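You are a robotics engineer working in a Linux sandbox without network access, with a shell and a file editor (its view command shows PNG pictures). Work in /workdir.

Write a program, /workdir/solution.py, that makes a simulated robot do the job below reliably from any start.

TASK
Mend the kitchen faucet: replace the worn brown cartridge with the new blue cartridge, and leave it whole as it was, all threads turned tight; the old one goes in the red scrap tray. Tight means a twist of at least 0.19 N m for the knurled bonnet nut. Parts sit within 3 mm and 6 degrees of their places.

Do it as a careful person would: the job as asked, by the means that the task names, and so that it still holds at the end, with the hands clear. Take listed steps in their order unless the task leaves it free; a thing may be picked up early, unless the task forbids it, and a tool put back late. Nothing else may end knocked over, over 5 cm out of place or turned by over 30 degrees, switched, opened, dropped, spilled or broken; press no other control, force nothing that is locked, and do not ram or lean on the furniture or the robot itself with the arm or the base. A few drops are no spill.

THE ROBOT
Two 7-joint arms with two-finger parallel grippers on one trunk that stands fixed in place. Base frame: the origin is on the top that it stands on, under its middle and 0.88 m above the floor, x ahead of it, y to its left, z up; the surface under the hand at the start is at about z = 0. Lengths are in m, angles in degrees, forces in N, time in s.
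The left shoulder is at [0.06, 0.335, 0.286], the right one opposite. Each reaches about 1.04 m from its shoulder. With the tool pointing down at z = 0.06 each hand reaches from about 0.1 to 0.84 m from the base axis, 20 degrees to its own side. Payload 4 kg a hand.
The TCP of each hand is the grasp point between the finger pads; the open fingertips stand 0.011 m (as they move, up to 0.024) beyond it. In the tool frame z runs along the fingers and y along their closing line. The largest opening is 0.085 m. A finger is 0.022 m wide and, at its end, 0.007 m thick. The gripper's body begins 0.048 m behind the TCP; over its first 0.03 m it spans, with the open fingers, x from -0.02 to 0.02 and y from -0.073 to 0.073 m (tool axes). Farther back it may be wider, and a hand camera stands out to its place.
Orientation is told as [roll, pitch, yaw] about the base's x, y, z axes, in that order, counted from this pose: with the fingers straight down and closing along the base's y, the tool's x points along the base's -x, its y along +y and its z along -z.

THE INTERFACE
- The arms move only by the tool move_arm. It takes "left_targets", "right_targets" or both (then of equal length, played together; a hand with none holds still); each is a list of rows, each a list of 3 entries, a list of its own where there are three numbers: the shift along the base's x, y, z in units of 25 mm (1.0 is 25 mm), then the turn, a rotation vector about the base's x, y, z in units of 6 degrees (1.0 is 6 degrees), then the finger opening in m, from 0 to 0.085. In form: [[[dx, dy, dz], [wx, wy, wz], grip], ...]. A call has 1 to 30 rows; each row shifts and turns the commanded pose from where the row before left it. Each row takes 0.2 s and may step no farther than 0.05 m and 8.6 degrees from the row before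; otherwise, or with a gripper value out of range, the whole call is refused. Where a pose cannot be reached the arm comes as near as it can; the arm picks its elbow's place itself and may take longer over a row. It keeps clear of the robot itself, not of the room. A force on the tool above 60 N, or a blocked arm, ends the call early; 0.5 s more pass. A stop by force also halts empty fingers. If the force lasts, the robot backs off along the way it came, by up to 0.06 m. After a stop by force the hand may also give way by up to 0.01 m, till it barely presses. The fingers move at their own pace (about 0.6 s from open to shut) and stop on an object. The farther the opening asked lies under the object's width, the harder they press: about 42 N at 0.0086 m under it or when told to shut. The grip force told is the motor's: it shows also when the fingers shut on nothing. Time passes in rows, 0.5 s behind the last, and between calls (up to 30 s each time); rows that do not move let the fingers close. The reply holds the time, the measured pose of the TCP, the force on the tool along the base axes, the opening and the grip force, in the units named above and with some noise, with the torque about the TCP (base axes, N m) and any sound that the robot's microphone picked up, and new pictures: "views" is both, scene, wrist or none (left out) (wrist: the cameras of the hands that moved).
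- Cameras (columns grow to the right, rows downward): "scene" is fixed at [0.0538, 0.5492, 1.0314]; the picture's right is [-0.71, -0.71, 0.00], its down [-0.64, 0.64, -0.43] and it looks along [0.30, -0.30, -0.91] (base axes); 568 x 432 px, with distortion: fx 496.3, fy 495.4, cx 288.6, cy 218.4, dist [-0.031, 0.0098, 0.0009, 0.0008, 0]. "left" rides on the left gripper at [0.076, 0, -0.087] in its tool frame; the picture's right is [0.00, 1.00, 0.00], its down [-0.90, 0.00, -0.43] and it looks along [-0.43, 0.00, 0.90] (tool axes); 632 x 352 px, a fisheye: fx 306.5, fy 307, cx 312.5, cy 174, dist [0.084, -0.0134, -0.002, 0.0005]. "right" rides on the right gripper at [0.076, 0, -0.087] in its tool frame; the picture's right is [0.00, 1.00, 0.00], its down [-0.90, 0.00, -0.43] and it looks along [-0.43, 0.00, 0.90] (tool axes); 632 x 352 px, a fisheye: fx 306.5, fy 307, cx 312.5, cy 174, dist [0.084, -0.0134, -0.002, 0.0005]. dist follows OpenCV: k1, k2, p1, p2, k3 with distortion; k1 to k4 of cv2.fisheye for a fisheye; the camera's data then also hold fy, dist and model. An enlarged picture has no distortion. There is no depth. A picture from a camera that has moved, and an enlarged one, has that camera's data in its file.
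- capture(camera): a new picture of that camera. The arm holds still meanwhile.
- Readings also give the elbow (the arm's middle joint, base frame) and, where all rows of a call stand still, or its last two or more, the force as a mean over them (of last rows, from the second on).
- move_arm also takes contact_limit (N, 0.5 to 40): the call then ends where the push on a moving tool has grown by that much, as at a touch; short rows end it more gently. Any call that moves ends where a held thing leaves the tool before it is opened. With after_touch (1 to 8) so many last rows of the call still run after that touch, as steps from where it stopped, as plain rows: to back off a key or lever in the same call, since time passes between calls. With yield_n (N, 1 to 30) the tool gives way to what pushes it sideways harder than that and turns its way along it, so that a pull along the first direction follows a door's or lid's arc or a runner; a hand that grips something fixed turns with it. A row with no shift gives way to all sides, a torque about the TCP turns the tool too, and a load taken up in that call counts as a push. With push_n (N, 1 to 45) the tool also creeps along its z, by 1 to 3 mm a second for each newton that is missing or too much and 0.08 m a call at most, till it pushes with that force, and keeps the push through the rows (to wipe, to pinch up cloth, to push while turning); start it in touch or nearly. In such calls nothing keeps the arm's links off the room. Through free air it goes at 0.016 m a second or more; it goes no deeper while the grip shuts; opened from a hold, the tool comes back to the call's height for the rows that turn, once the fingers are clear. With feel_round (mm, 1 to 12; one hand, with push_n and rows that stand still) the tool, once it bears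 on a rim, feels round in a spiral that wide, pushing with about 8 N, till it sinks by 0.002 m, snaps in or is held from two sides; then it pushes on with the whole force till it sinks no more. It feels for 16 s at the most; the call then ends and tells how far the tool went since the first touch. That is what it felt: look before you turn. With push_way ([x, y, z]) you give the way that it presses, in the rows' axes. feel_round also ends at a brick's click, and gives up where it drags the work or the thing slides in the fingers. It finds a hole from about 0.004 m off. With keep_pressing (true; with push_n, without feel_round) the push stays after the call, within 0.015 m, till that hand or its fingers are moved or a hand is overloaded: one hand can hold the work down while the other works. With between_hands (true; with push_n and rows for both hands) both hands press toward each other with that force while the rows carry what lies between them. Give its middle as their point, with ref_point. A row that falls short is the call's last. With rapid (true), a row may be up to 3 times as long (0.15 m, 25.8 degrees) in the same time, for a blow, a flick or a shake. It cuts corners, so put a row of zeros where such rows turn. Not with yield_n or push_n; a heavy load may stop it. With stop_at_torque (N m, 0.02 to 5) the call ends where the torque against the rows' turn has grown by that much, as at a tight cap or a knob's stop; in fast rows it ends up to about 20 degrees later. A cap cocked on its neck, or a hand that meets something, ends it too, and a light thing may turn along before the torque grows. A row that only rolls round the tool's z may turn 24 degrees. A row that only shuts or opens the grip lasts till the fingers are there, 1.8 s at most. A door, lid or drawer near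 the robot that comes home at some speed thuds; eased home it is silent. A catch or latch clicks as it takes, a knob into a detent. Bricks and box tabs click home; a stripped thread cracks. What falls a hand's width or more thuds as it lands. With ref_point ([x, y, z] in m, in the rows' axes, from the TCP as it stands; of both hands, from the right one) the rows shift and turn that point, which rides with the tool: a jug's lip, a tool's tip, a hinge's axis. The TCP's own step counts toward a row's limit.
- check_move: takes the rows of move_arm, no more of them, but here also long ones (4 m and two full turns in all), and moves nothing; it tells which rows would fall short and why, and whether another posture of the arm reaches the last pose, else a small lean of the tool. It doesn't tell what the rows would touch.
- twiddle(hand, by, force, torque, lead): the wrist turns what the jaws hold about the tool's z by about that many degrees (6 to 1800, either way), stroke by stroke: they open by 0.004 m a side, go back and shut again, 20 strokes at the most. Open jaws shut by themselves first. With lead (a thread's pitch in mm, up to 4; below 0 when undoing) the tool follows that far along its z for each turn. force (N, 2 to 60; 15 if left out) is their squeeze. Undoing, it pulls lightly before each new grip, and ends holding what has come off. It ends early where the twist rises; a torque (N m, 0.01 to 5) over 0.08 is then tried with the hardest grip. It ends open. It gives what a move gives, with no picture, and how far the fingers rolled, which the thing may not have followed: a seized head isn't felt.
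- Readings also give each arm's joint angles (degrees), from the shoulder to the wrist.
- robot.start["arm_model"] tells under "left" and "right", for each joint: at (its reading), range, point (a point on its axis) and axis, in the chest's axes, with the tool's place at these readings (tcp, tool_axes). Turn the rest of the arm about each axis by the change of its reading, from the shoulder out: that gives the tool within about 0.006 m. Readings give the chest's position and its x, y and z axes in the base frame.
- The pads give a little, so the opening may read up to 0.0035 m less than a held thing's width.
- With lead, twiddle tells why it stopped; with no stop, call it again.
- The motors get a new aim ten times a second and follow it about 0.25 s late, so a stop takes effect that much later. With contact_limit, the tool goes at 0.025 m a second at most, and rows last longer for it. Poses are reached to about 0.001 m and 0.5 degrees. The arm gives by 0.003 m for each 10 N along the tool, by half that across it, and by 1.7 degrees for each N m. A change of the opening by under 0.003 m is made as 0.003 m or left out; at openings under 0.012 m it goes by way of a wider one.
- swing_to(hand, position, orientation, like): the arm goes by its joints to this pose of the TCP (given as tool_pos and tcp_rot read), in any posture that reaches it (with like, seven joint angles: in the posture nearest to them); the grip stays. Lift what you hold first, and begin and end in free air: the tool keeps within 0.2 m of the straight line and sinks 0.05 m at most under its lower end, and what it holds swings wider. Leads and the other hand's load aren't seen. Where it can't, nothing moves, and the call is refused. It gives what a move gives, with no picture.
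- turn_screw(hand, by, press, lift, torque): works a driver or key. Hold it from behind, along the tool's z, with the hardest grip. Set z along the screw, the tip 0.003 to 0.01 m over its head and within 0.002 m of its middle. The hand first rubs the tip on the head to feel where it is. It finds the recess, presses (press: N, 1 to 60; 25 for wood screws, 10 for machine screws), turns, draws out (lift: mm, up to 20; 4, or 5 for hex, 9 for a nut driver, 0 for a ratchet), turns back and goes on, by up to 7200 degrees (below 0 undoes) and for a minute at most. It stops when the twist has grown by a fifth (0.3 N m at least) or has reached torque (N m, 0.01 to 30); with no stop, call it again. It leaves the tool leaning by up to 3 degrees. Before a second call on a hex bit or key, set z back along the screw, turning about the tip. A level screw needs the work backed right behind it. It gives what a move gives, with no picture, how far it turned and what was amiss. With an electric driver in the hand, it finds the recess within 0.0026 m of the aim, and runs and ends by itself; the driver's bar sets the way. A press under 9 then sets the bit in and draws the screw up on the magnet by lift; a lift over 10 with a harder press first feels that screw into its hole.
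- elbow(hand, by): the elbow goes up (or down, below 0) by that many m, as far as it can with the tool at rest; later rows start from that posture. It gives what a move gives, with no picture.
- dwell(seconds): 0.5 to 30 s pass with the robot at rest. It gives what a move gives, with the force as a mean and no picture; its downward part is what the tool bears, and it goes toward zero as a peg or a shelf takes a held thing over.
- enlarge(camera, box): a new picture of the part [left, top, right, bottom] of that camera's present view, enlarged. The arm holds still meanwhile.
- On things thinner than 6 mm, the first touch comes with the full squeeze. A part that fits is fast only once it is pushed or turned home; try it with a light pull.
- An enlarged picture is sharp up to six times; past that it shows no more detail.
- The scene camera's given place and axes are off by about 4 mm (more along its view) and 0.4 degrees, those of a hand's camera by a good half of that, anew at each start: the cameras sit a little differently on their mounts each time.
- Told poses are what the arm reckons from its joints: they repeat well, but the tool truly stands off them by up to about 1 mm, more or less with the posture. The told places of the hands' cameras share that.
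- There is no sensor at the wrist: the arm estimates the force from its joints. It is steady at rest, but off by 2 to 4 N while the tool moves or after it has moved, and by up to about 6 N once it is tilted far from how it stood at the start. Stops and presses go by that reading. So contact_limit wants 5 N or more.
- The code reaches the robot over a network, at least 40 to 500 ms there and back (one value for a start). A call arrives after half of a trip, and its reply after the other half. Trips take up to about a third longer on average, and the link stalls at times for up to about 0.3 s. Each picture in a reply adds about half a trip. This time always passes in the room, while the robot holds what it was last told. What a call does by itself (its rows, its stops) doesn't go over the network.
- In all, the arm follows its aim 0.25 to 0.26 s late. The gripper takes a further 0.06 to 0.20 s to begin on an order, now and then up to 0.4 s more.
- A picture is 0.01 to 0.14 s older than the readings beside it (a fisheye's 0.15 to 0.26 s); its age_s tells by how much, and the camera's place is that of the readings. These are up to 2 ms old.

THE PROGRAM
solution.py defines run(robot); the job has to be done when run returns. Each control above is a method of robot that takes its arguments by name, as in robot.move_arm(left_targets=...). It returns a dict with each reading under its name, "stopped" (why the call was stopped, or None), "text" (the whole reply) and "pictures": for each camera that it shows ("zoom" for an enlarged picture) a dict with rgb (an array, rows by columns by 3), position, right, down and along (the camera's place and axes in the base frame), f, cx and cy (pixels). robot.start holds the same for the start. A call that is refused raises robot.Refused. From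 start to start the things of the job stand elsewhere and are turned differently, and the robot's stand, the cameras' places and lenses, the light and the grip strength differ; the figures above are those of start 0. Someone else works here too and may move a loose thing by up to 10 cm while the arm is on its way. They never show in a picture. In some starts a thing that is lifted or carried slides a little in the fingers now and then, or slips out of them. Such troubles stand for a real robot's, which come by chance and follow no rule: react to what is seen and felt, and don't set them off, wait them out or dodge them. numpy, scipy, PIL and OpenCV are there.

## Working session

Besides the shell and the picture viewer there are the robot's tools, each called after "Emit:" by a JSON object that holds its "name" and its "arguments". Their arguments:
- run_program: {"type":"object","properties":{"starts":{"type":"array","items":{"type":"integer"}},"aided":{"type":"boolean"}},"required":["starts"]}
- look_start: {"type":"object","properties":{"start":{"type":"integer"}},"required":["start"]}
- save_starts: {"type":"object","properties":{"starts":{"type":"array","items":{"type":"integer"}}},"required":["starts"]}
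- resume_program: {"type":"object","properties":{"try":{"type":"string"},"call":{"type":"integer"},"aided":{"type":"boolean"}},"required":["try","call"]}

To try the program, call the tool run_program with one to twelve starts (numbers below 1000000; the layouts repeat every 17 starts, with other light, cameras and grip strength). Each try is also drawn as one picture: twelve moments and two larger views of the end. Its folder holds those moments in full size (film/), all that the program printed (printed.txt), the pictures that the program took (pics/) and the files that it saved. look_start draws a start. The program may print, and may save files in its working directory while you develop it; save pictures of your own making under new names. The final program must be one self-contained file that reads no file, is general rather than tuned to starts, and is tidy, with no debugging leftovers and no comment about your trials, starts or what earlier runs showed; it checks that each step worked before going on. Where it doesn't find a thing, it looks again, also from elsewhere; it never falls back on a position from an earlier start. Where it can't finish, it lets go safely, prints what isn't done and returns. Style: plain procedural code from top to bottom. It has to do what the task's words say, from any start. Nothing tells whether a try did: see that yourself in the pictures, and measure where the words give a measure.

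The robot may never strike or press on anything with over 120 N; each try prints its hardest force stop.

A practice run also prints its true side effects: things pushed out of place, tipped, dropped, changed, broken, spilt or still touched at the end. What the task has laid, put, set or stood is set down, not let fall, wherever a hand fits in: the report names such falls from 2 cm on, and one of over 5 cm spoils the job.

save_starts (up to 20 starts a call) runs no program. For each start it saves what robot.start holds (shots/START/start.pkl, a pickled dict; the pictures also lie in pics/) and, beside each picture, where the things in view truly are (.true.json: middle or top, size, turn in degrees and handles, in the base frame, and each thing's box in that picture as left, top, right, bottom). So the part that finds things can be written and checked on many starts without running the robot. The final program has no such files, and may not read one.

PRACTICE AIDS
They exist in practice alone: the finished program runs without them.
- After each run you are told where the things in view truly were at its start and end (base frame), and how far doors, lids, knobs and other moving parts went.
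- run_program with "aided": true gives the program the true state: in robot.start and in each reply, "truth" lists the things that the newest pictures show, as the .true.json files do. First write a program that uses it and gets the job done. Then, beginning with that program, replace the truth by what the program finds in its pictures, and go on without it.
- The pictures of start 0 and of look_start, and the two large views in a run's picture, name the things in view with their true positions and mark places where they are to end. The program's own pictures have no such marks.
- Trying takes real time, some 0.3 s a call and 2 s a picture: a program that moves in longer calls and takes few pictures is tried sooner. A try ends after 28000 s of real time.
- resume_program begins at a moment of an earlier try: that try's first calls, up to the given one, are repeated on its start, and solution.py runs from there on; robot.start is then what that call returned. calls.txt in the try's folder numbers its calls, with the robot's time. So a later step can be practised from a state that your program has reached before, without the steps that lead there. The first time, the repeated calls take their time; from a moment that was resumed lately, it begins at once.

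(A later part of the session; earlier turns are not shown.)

```bash
cd /workdir; cut -c1-200 runs/011_start2/log.txt | awk 'NR<22 || NR%2==0 || /opened|grip|\[[^-0-9 ]/' | sed 's/ w / /; s/ \[\]$//' | head -120; tail -6 runs/011_start2/log.txt
```

```text
start t 311.3 z 0.1277 yaw -7.2 F [-0.1, -1.1, -1.6] M [0.22, 0.12, 0.07] 0.05 j3 -48.4 j7 -19.1 ['2.14 times; it has an f, cx and cy of its own']
open t 312.3 z 0.1276 yaw -7.2 F [-0.8, -2.4, 0.4] M [0.36, -0.04, 0.08] 0.0623 j3 -48.4 j7 -19.0
grip t 318.4 z 0.1269 yaw 92.9 F [-3.6, -2.8, -2.1] M [0.27, -0.14, 0.04] 0.0493 j3 -20.8 j7 -100.4
stroke False t 324.4 z 0.1262 yaw -106.9 F [-3.7, -2.1, -0.7] M [0.28, 0.11, 0.02] 0.0493 j3 -75.1 j7 56.5
rest t 325.8 z 0.1262 yaw -106.9 F [-3.4, -2.3, -0.8] M [0.3, 0.13, -0.01] 0.0493 j3 -75.1 j7 56.6
opened t 327.9 z 0.1271 yaw -106.9 F [-0.6, -2.9, -0.9] M [0.51, 0.08, -0.05] 0.0623 j3 -75.3 j7 56.8
grip t 336.6 z 0.1271 yaw 93.2 F [-2.4, -1.2, -0.6] M [0.39, -0.01, -0.02] 0.0497 j3 -20.1 j7 -99.7
stroke False t 342.6 z 0.1264 yaw -107.0 F [-3.9, -2.6, 1.3] M [0.25, 0.04, 0.04] 0.0497 j3 -74.4 j7 57.1
rest t 343.9 z 0.1264 yaw -107.0 F [-3.8, -2.4, 1.2] M [0.19, 0.06, 0.08] 0.0497 j3 -74.4 j7 57.1
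opened t 346.0 z 0.1274 yaw -107.0 F [0.8, -1.4, 1.2] M [0.26, 0.2, -0.03] 0.0619 j3 -74.6 j7 57.4
grip t 354.8 z 0.1276 yaw 92.9 F [-2.1, -0.4, -0.3] M [0.36, 0.17, 0.03] 0.0497 j3 -20.2 j7 -99.5
stroke False t 360.4 z 0.1267 yaw -107.0 F [-3.4, -2.9, -0.4] M [0.24, 0.08, 0.05] 0.0497 j3 -74.2 j7 57.4
rest t 361.7 z 0.1267 yaw -107.0 F [-3.2, -2.8, -0.2] M [0.21, 0.09, 0.02] 0.0497 j3 -74.2 j7 57.5
opened t 364.2 z 0.1267 yaw -107.0 F [0.3, -1.8, -0.6] M [0.33, 0.11, -0.04] 0.0619 j3 -74.2 j7 57.4
grip t 373.2 z 0.1281 yaw 93.1 F [-3.3, -2.3, 2.4] M [0.23, -0.08, -0.02] 0.05 j3 -19.4 j7 -98.9
stroke False t 381.2 z 0.1271 yaw -107.2 F [-2.0, -3.4, 0.9] M [0.38, 0.24, 0.13] 0.05 j3 -73.7 j7 58.7
rest t 382.5 z 0.1271 yaw -107.2 F [-1.7, -3.2, 0.9] M [0.37, 0.26, 0.1] 0.05 j3 -73.7 j7 58.7
opened t 384.6 z 0.1276 yaw -107.2 F [1.2, -2.0, 1.1] M [0.42, 0.29, 0.09] 0.0619 j3 -73.7 j7 58.8
grip t 393.6 z 0.1273 yaw 93.2 F [-2.0, -2.1, -0.9] M [0.24, 0.04, 0.01] 0.05 j3 -19.3 j7 -99.1
tot 815 t 395.5 z 0.1273 yaw 78.5 F [-1.4, -2.7, 1.2] M [0.22, 0.19, 0.06] 0.05 j3 -22.6 j7 -86.3
tot 830 t 397.5 z 0.1272 yaw 63.2 F [0.1, -0.8, -0.4] M [0.19, 0.09, -0.02] 0.05 j3 -26.1 j7 -73.1
tot 845 t 399.4 z 0.1271 yaw 48.1 F [0.0, -2.0, 1.0] M [0.22, 0.05, 0.06] 0.05 j3 -31.4 j7 -61.5
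tot 860 t 401.4 z 0.1271 yaw 33.3 F [-1.4, -1.9, -2.4] M [0.32, -0.09, 0.06] 0.05 j3 -34.9 j7 -49.1
tot 875 t 404.1 z 0.127 yaw 18.2 F [1.5, 0.0, -0.4] M [0.0, 0.29, -0.02] 0.05 j3 -38.4 j7 -36.7
tot 890 t 406.8 z 0.127 yaw 3.1 F [1.2, -1.2, -0.4] M [0.18, 0.19, 0.06] 0.05 j3 -43.7 j7 -25.6
tot 905 t 408.8 z 0.1269 yaw -11.6 F [2.6, -0.8, -4.6] M [0.14, 0.25, 0.07] 0.05 j3 -47.3 j7 -13.7
tot 920 t 410.7 z 0.1269 yaw -26.9 F [1.2, -2.9, -4.3] M [0.38, 0.09, -0.01] 0.05 j3 -51.1 j7 -1.6
tot 935 t 412.7 z 0.1268 yaw -41.9 F [-2.9, -2.5, -3.9] M [0.13, -0.18, 0.11] 0.05 j3 -56.3 j7 8.9
tot 950 t 414.6 z 0.1268 yaw -56.9 F [-0.8, -3.1, -3.1] M [0.28, 0.15, 0.11] 0.05 j3 -60.1 j7 20.5
tot 965 t 416.6 z 0.1269 yaw -71.7 F [-1.1, -2.6, -5.0] M [0.27, 0.06, 0.12] 0.05 j3 -63.8 j7 31.9
tot 980 t 418.5 z 0.1268 yaw -86.6 F [1.5, -2.7, -4.4] M [0.04, 0.46, 0.03] 0.05 j3 -68.5 j7 42.5
tot 995 t 420.5 z 0.1267 yaw -101.7 F [-1.6, -4.1, -3.2] M [0.25, 0.26, 0.05] 0.05 j3 -72.1 j7 54.2
opened t 424.2 z 0.1246 yaw -101.8 F [0.3, -1.1, -0.1] M [0.22, 0.09, 0.05] 0.0623 j3 -71.7 j7 53.9
grip t 432.8 z 0.1279 yaw 92.8 F [-2.4, -1.6, -2.6] M [0.16, 0.08, 0.11] 0.0497 j3 -18.8 j7 -98.7
tot 1010 t 434.7 z 0.1278 yaw 78.0 F [-1.5, -2.6, -0.9] M [0.09, 0.21, 0.1] 0.0497 j3 -22.1 j7 -85.8
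tot 1025 t 436.7 z 0.1277 yaw 63.1 F [-2.1, -4.4, -0.7] M [0.47, 0.2, 0.11] 0.0497 j3 -25.4 j7 -72.8
tot 1040 t 438.6 z 0.1277 yaw 48.1 F [-2.9, -5.1, 1.9] M [0.47, 0.14, 0.06] 0.0497 j3 -30.7 j7 -61.2
tot 1055 t 440.6 z 0.1276 yaw 33.0 F [-2.7, -2.9, -1.2] M [0.06, 0.14, 0.12] 0.0497 j3 -34.3 j7 -48.4
tot 1070 t 442.5 z 0.1275 yaw 18.2 F [-1.4, -0.6, -0.1] M [0.12, -0.04, 0.23] 0.0497 j3 -37.7 j7 -36.3
tot 1085 t 444.5 z 0.1276 yaw 3.7 F [-0.5, -1.5, -0.2] M [0.26, -0.04, 0.37] 0.0493 j3 -42.8 j7 -25.7
tot 1100 t 446.4 z 0.1278 yaw -11.3 F [0.1, -3.9, -0.3] M [0.51, 0.11, 0.34] 0.05 j3 -46.6 j7 -13.5
tot 1115 t 448.4 z 0.1281 yaw -25.8 F [1.3, -1.5, 0.4] M [0.1, 0.32, 0.86] 0.0497 j3 -50.4 j7 -1.6
tot 1130 t 450.3 z 0.1283 yaw -41.4 F [-1.1, -2.6, -0.3] M [0.25, -0.03, 0.35] 0.0497 j3 -55.7 j7 9.5
tot 1145 t 452.3 z 0.1283 yaw -56.2 F [-1.5, 0.6, -1.0] M [0.06, -0.18, 0.42] 0.05 j3 -59.6 j7 21.0
tot 1160 t 454.2 z 0.1281 yaw -70.8 F [1.3, 0.5, 0.1] M [0.05, 0.31, 0.9] 0.0497 j3 -63.2 j7 32.2
tot 1175 t 456.2 z 0.1283 yaw -86.4 F [-0.5, -1.6, 2.3] M [0.12, 0.2, 0.33] 0.0493 j3 -68.1 j7 43.2
tot 1190 t 458.2 z 0.1283 yaw -101.3 F [1.9, 0.4, -0.2] M [0.12, 0.35, 0.43] 0.05 j3 -71.8 j7 55.0
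opened t 460.5 z 0.1274 yaw -102.1 F [1.8, -0.5, 0.5] M [0.09, 0.35, 0.03] 0.0623 j3 -71.8 j7 55.4
grip t 469.2 z 0.1275 yaw 92.9 F [0.2, -3.2, -1.5] M [0.57, 0.09, 0.14] 0.049 j3 -17.3 j7 -98.3
tot 1205 t 471.2 z 0.1275 yaw 78.8 F [0.4, -1.5, -0.7] M [0.22, 0.11, 0.43] 0.05 j3 -22.5 j7 -87.1
tot 1220 t 473.1 z 0.1275 yaw 64.1 F [-1.4, 1.1, 0.9] M [0.13, 0.11, 0.78] 0.0497 j3 -25.8 j7 -74.3
tot 1235 t 475.1 z 0.1276 yaw 48.5 F [-1.2, 0.4, -1.0] M [-0.04, -0.09, 0.33] 0.0493 j3 -29.4 j7 -61.1
tot 1250 t 477.0 z 0.1277 yaw 33.8 F [-0.3, -3.0, -0.6] M [0.42, 0.28, 0.53] 0.05 j3 -35.1 j7 -50.3
tot 1265 t 479.0 z 0.1278 yaw 19.3 F [1.3, -1.9, -1.7] M [0.3, 0.19, 0.77] 0.0497 j3 -38.6 j7 -38.0
tot 1280 t 480.9 z 0.128 yaw 3.4 F [-1.7, -2.4, 0.3] M [0.26, 0.0, 0.35] 0.0493 j3 -42.5 j7 -25.0
tot 1295 t 482.9 z 0.1282 yaw -11.1 F [-0.1, -3.7, -0.6] M [0.36, 0.03, 0.46] 0.05 j3 -46.1 j7 -13.3
tot 1310 t 484.9 z 0.1282 yaw -25.7 F [0.1, -3.6, 1.8] M [0.13, 0.12, 0.82] 0.0497 j3 -51.4 j7 -2.6
tot 1325 t 486.8 z 0.1283 yaw -41.6 F [-0.5, -2.7, 5.0] M [0.22, 0.14, 0.46] 0.0497 j3 -55.5 j7 10.0
tot 1340 t 488.8 z 0.1283 yaw -56.3 F [-0.7, -3.7, -0.4] M [0.4, 0.01, 0.41] 0.05 j3 -59.4 j7 21.5
tot 1355 t 490.7 z 0.1279 yaw -70.8 F [-0.5, -1.2, -2.2] M [0.31, 0.15, 0.64] 0.0497 j3 -64.0 j7 31.6
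tot 1370 t 492.7 z 0.1281 yaw -86.6 F [-2.9, -0.5, 1.4] M [0.01, -0.25, 0.3] 0.0493 j3 -67.8 j7 43.5
tot 1385 t 494.6 z 0.128 yaw -101.3 F [0.5, -0.7, 0.7] M [0.06, 0.11, 0.44] 0.05 j3 -71.5 j7 55.2
opened t 496.7 z 0.127 yaw -101.8 F [0.9, -0.3, 1.7] M [0.12, 0.17, 0.09] 0.0623 j3 -71.4 j7 55.5
grip t 505.5 z 0.1274 yaw 92.6 F [-1.0, -1.4, -0.6] M [0.04, 0.2, 0.04] 0.0493 j3 -18.5 j7 -98.0
tot 1400 t 507.5 z 0.1274 yaw 78.2 F [-1.3, -2.1, 0.4] M [0.24, 0.21, 0.49] 0.05 j3 -21.6 j7 -85.3
tot 1415 t 509.4 z 0.1274 yaw 64.2 F [1.4, -0.7, -2.6] M [0.19, 0.14, 0.83] 0.0497 j3 -24.7 j7 -73.4
tot 1430 t 511.4 z 0.1275 yaw 48.4 F [-1.9, -0.4, -2.4] M [-0.04, -0.22, 0.3] 0.0493 j3 -30.1 j7 -61.5
tot 1445 t 513.3 z 0.1275 yaw 33.5 F [0.0, -2.0, -1.4] M [0.25, 0.13, 0.28] 0.05 j3 -33.6 j7 -49.0
tot 1460 t 515.3 z 0.1275 yaw 18.9 F [-0.8, -1.3, -2.7] M [0.16, 0.0, 0.75] 0.0497 j3 -37.1 j7 -36.6
tot 1475 t 517.2 z 0.128 yaw 3.3 F [-0.6, -1.9, -0.3] M [0.31, 0.04, 0.42] 0.0493 j3 -42.9 j7 -24.9
tot 1490 t 519.2 z 0.1281 yaw -11.5 F [-2.0, -2.2, 0.7] M [0.33, -0.23, 0.52] 0.05 j3 -46.5 j7 -13.1
tot 1505 t 521.1 z 0.1283 yaw -26.0 F [0.6, -2.6, -1.8] M [0.29, 0.21, 0.92] 0.0497 j3 -50.2 j7 -1.5
tot 1520 t 523.1 z 0.1283 yaw -41.9 F [-1.1, 0.4, 2.4] M [-0.11, -0.03, 0.5] 0.0493 j3 -55.8 j7 10.0
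tot 1535 t 525.0 z 0.1283 yaw -56.5 F [-0.5, -1.4, 0.3] M [0.15, 0.04, 0.42] 0.05 j3 -59.7 j7 21.5
tot 1550 t 527.0 z 0.1282 yaw -71.2 F [0.8, -1.8, -1.8] M [0.3, 0.28, 0.66] 0.0497 j3 -63.3 j7 32.7
tot 1565 t 529.0 z 0.1284 yaw -86.7 F [-2.6, -2.5, 1.7] M [0.27, -0.09, 0.35] 0.0493 j3 -67.2 j7 44.4
tot 1580 t 530.9 z 0.1283 yaw -101.5 F [-0.5, -0.5, 1.2] M [0.09, 0.32, 0.33] 0.05 j3 -71.8 j7 55.0
opened t 533.2 z 0.1278 yaw -102.5 F [0.3, -1.8, 0.1] M [0.29, 0.12, -0.02] 0.0623 j3 -71.9 j7 55.8
grip t 542.0 z 0.1275 yaw 93.0 F [-2.3, -3.4, -0.7] M [0.43, -0.01, 0.03] 0.049 j3 -18.6 j7 -99.1
tot 1595 t 543.9 z 0.1275 yaw 79.1 F [-0.4, 0.6, -1.0] M [-0.06, 0.04, 0.5] 0.05 j3 -21.6 j7 -87.0
tot 1610 t 545.9 z 0.1276 yaw 64.7 F [-2.3, 2.2, -0.3] M [0.18, -0.03, 0.83] 0.0497 j3 -24.9 j7 -74.3
tot 1625 t 547.9 z 0.1277 yaw 48.7 F [-2.5, -3.2, -0.1] M [0.41, 0.12, 0.37] 0.0497 j3 -28.7 j7 -60.5
tot 1640 t 549.8 z 0.1277 yaw 33.9 F [-1.1, -2.1, -0.3] M [0.21, -0.06, 0.54] 0.05 j3 -33.8 j7 -49.2
tot 1655 t 551.8 z 0.1278 yaw 19.2 F [-1.1, -2.3, -1.5] M [0.23, -0.11, 0.75] 0.0497 j3 -37.3 j7 -36.8
tot 1670 t 553.7 z 0.128 yaw 3.6 F [1.2, -1.2, -0.5] M [0.13, 0.06, 0.32] 0.0493 j3 -41.1 j7 -24.2
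tot 1685 t 555.7 z 0.128 yaw -11.3 F [-0.8, -5.7, -0.2] M [0.59, 0.08, 0.34] 0.05 j3 -46.9 j7 -13.6
tot 1700 t 557.6 z 0.128 yaw -25.3 F [-0.3, -1.5, 1.6] M [0.04, -0.02, 0.82] 0.0497 j3 -50.5 j7 -2.4
tot 1715 t 559.6 z 0.1281 yaw -41.3 F [-0.7, -1.6, 1.9] M [0.06, 0.04, 0.29] 0.0497 j3 -54.7 j7 10.3
tot 1730 t 561.5 z 0.1281 yaw -56.0 F [1.0, -1.3, 0.3] M [0.22, 0.11, 0.4] 0.05 j3 -58.6 j7 22.0
tot 1745 t 563.5 z 0.128 yaw -70.4 F [0.3, -0.7, -0.2] M [0.11, 0.26, 0.75] 0.0497 j3 -63.3 j7 32.0
tot 1760 t 565.4 z 0.1282 yaw -86.6 F [-2.4, -3.9, 2.5] M [0.4, -0.06, 0.2] 0.0493 j3 -67.3 j7 44.3
tot 1775 t 567.4 z 0.1281 yaw -100.9 F [0.3, -1.1, -0.6] M [0.26, 0.11, 0.4] 0.05 j3 -70.8 j7 55.5
opened t 569.5 z 0.128 yaw -101.9 F [1.3, -1.9, -0.8] M [0.28, 0.16, -0.02] 0.0623 j3 -71.3 j7 56.0
up t 577.4 z 0.2274 yaw 93.2 F [0.1, -0.7, -1.1] M [0.09, 0.11, -0.01] 0.0623 j3 -18.1 j7 -91.9
short t 579.7 z 0.1811 yaw 93.1 F [-0.1, -0.2, -0.3] M [0.11, 0.08, -0.02] 0.0623 j3 -15.6 j7 -73.2 ['left hand out of reach, approached as far as the arm can: row 8 (row 8: joint 4 at its end (1 is
[ 0.4 -0.1 -0.4]
up t 577.4 z 0.2274 yaw 93.2 F [0.1, -0.7, -1.1] M [0.09, 0.11, -0.01] w 0.0623 j3 -18.1 j7 -91.9 []
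[-178.2   -0.2  -46.3]
short t 579.7 z 0.1811 yaw 93.1 F [-0.1, -0.2, -0.3] M [0.11, 0.08, -0.02] w 0.0623 j3 -15.6 j7 -73.2 ['left hand out of reach, approached as far as the arm can: row 8 (row 8: joint 4 at its end (1 is at the shoulder); short by 0.006 m and 0.0 degrees)']
[-168.2    0.   -36.4]
[ 0.4 -0.1 -0.4]
[-0.7 -0.3  0.6]
```

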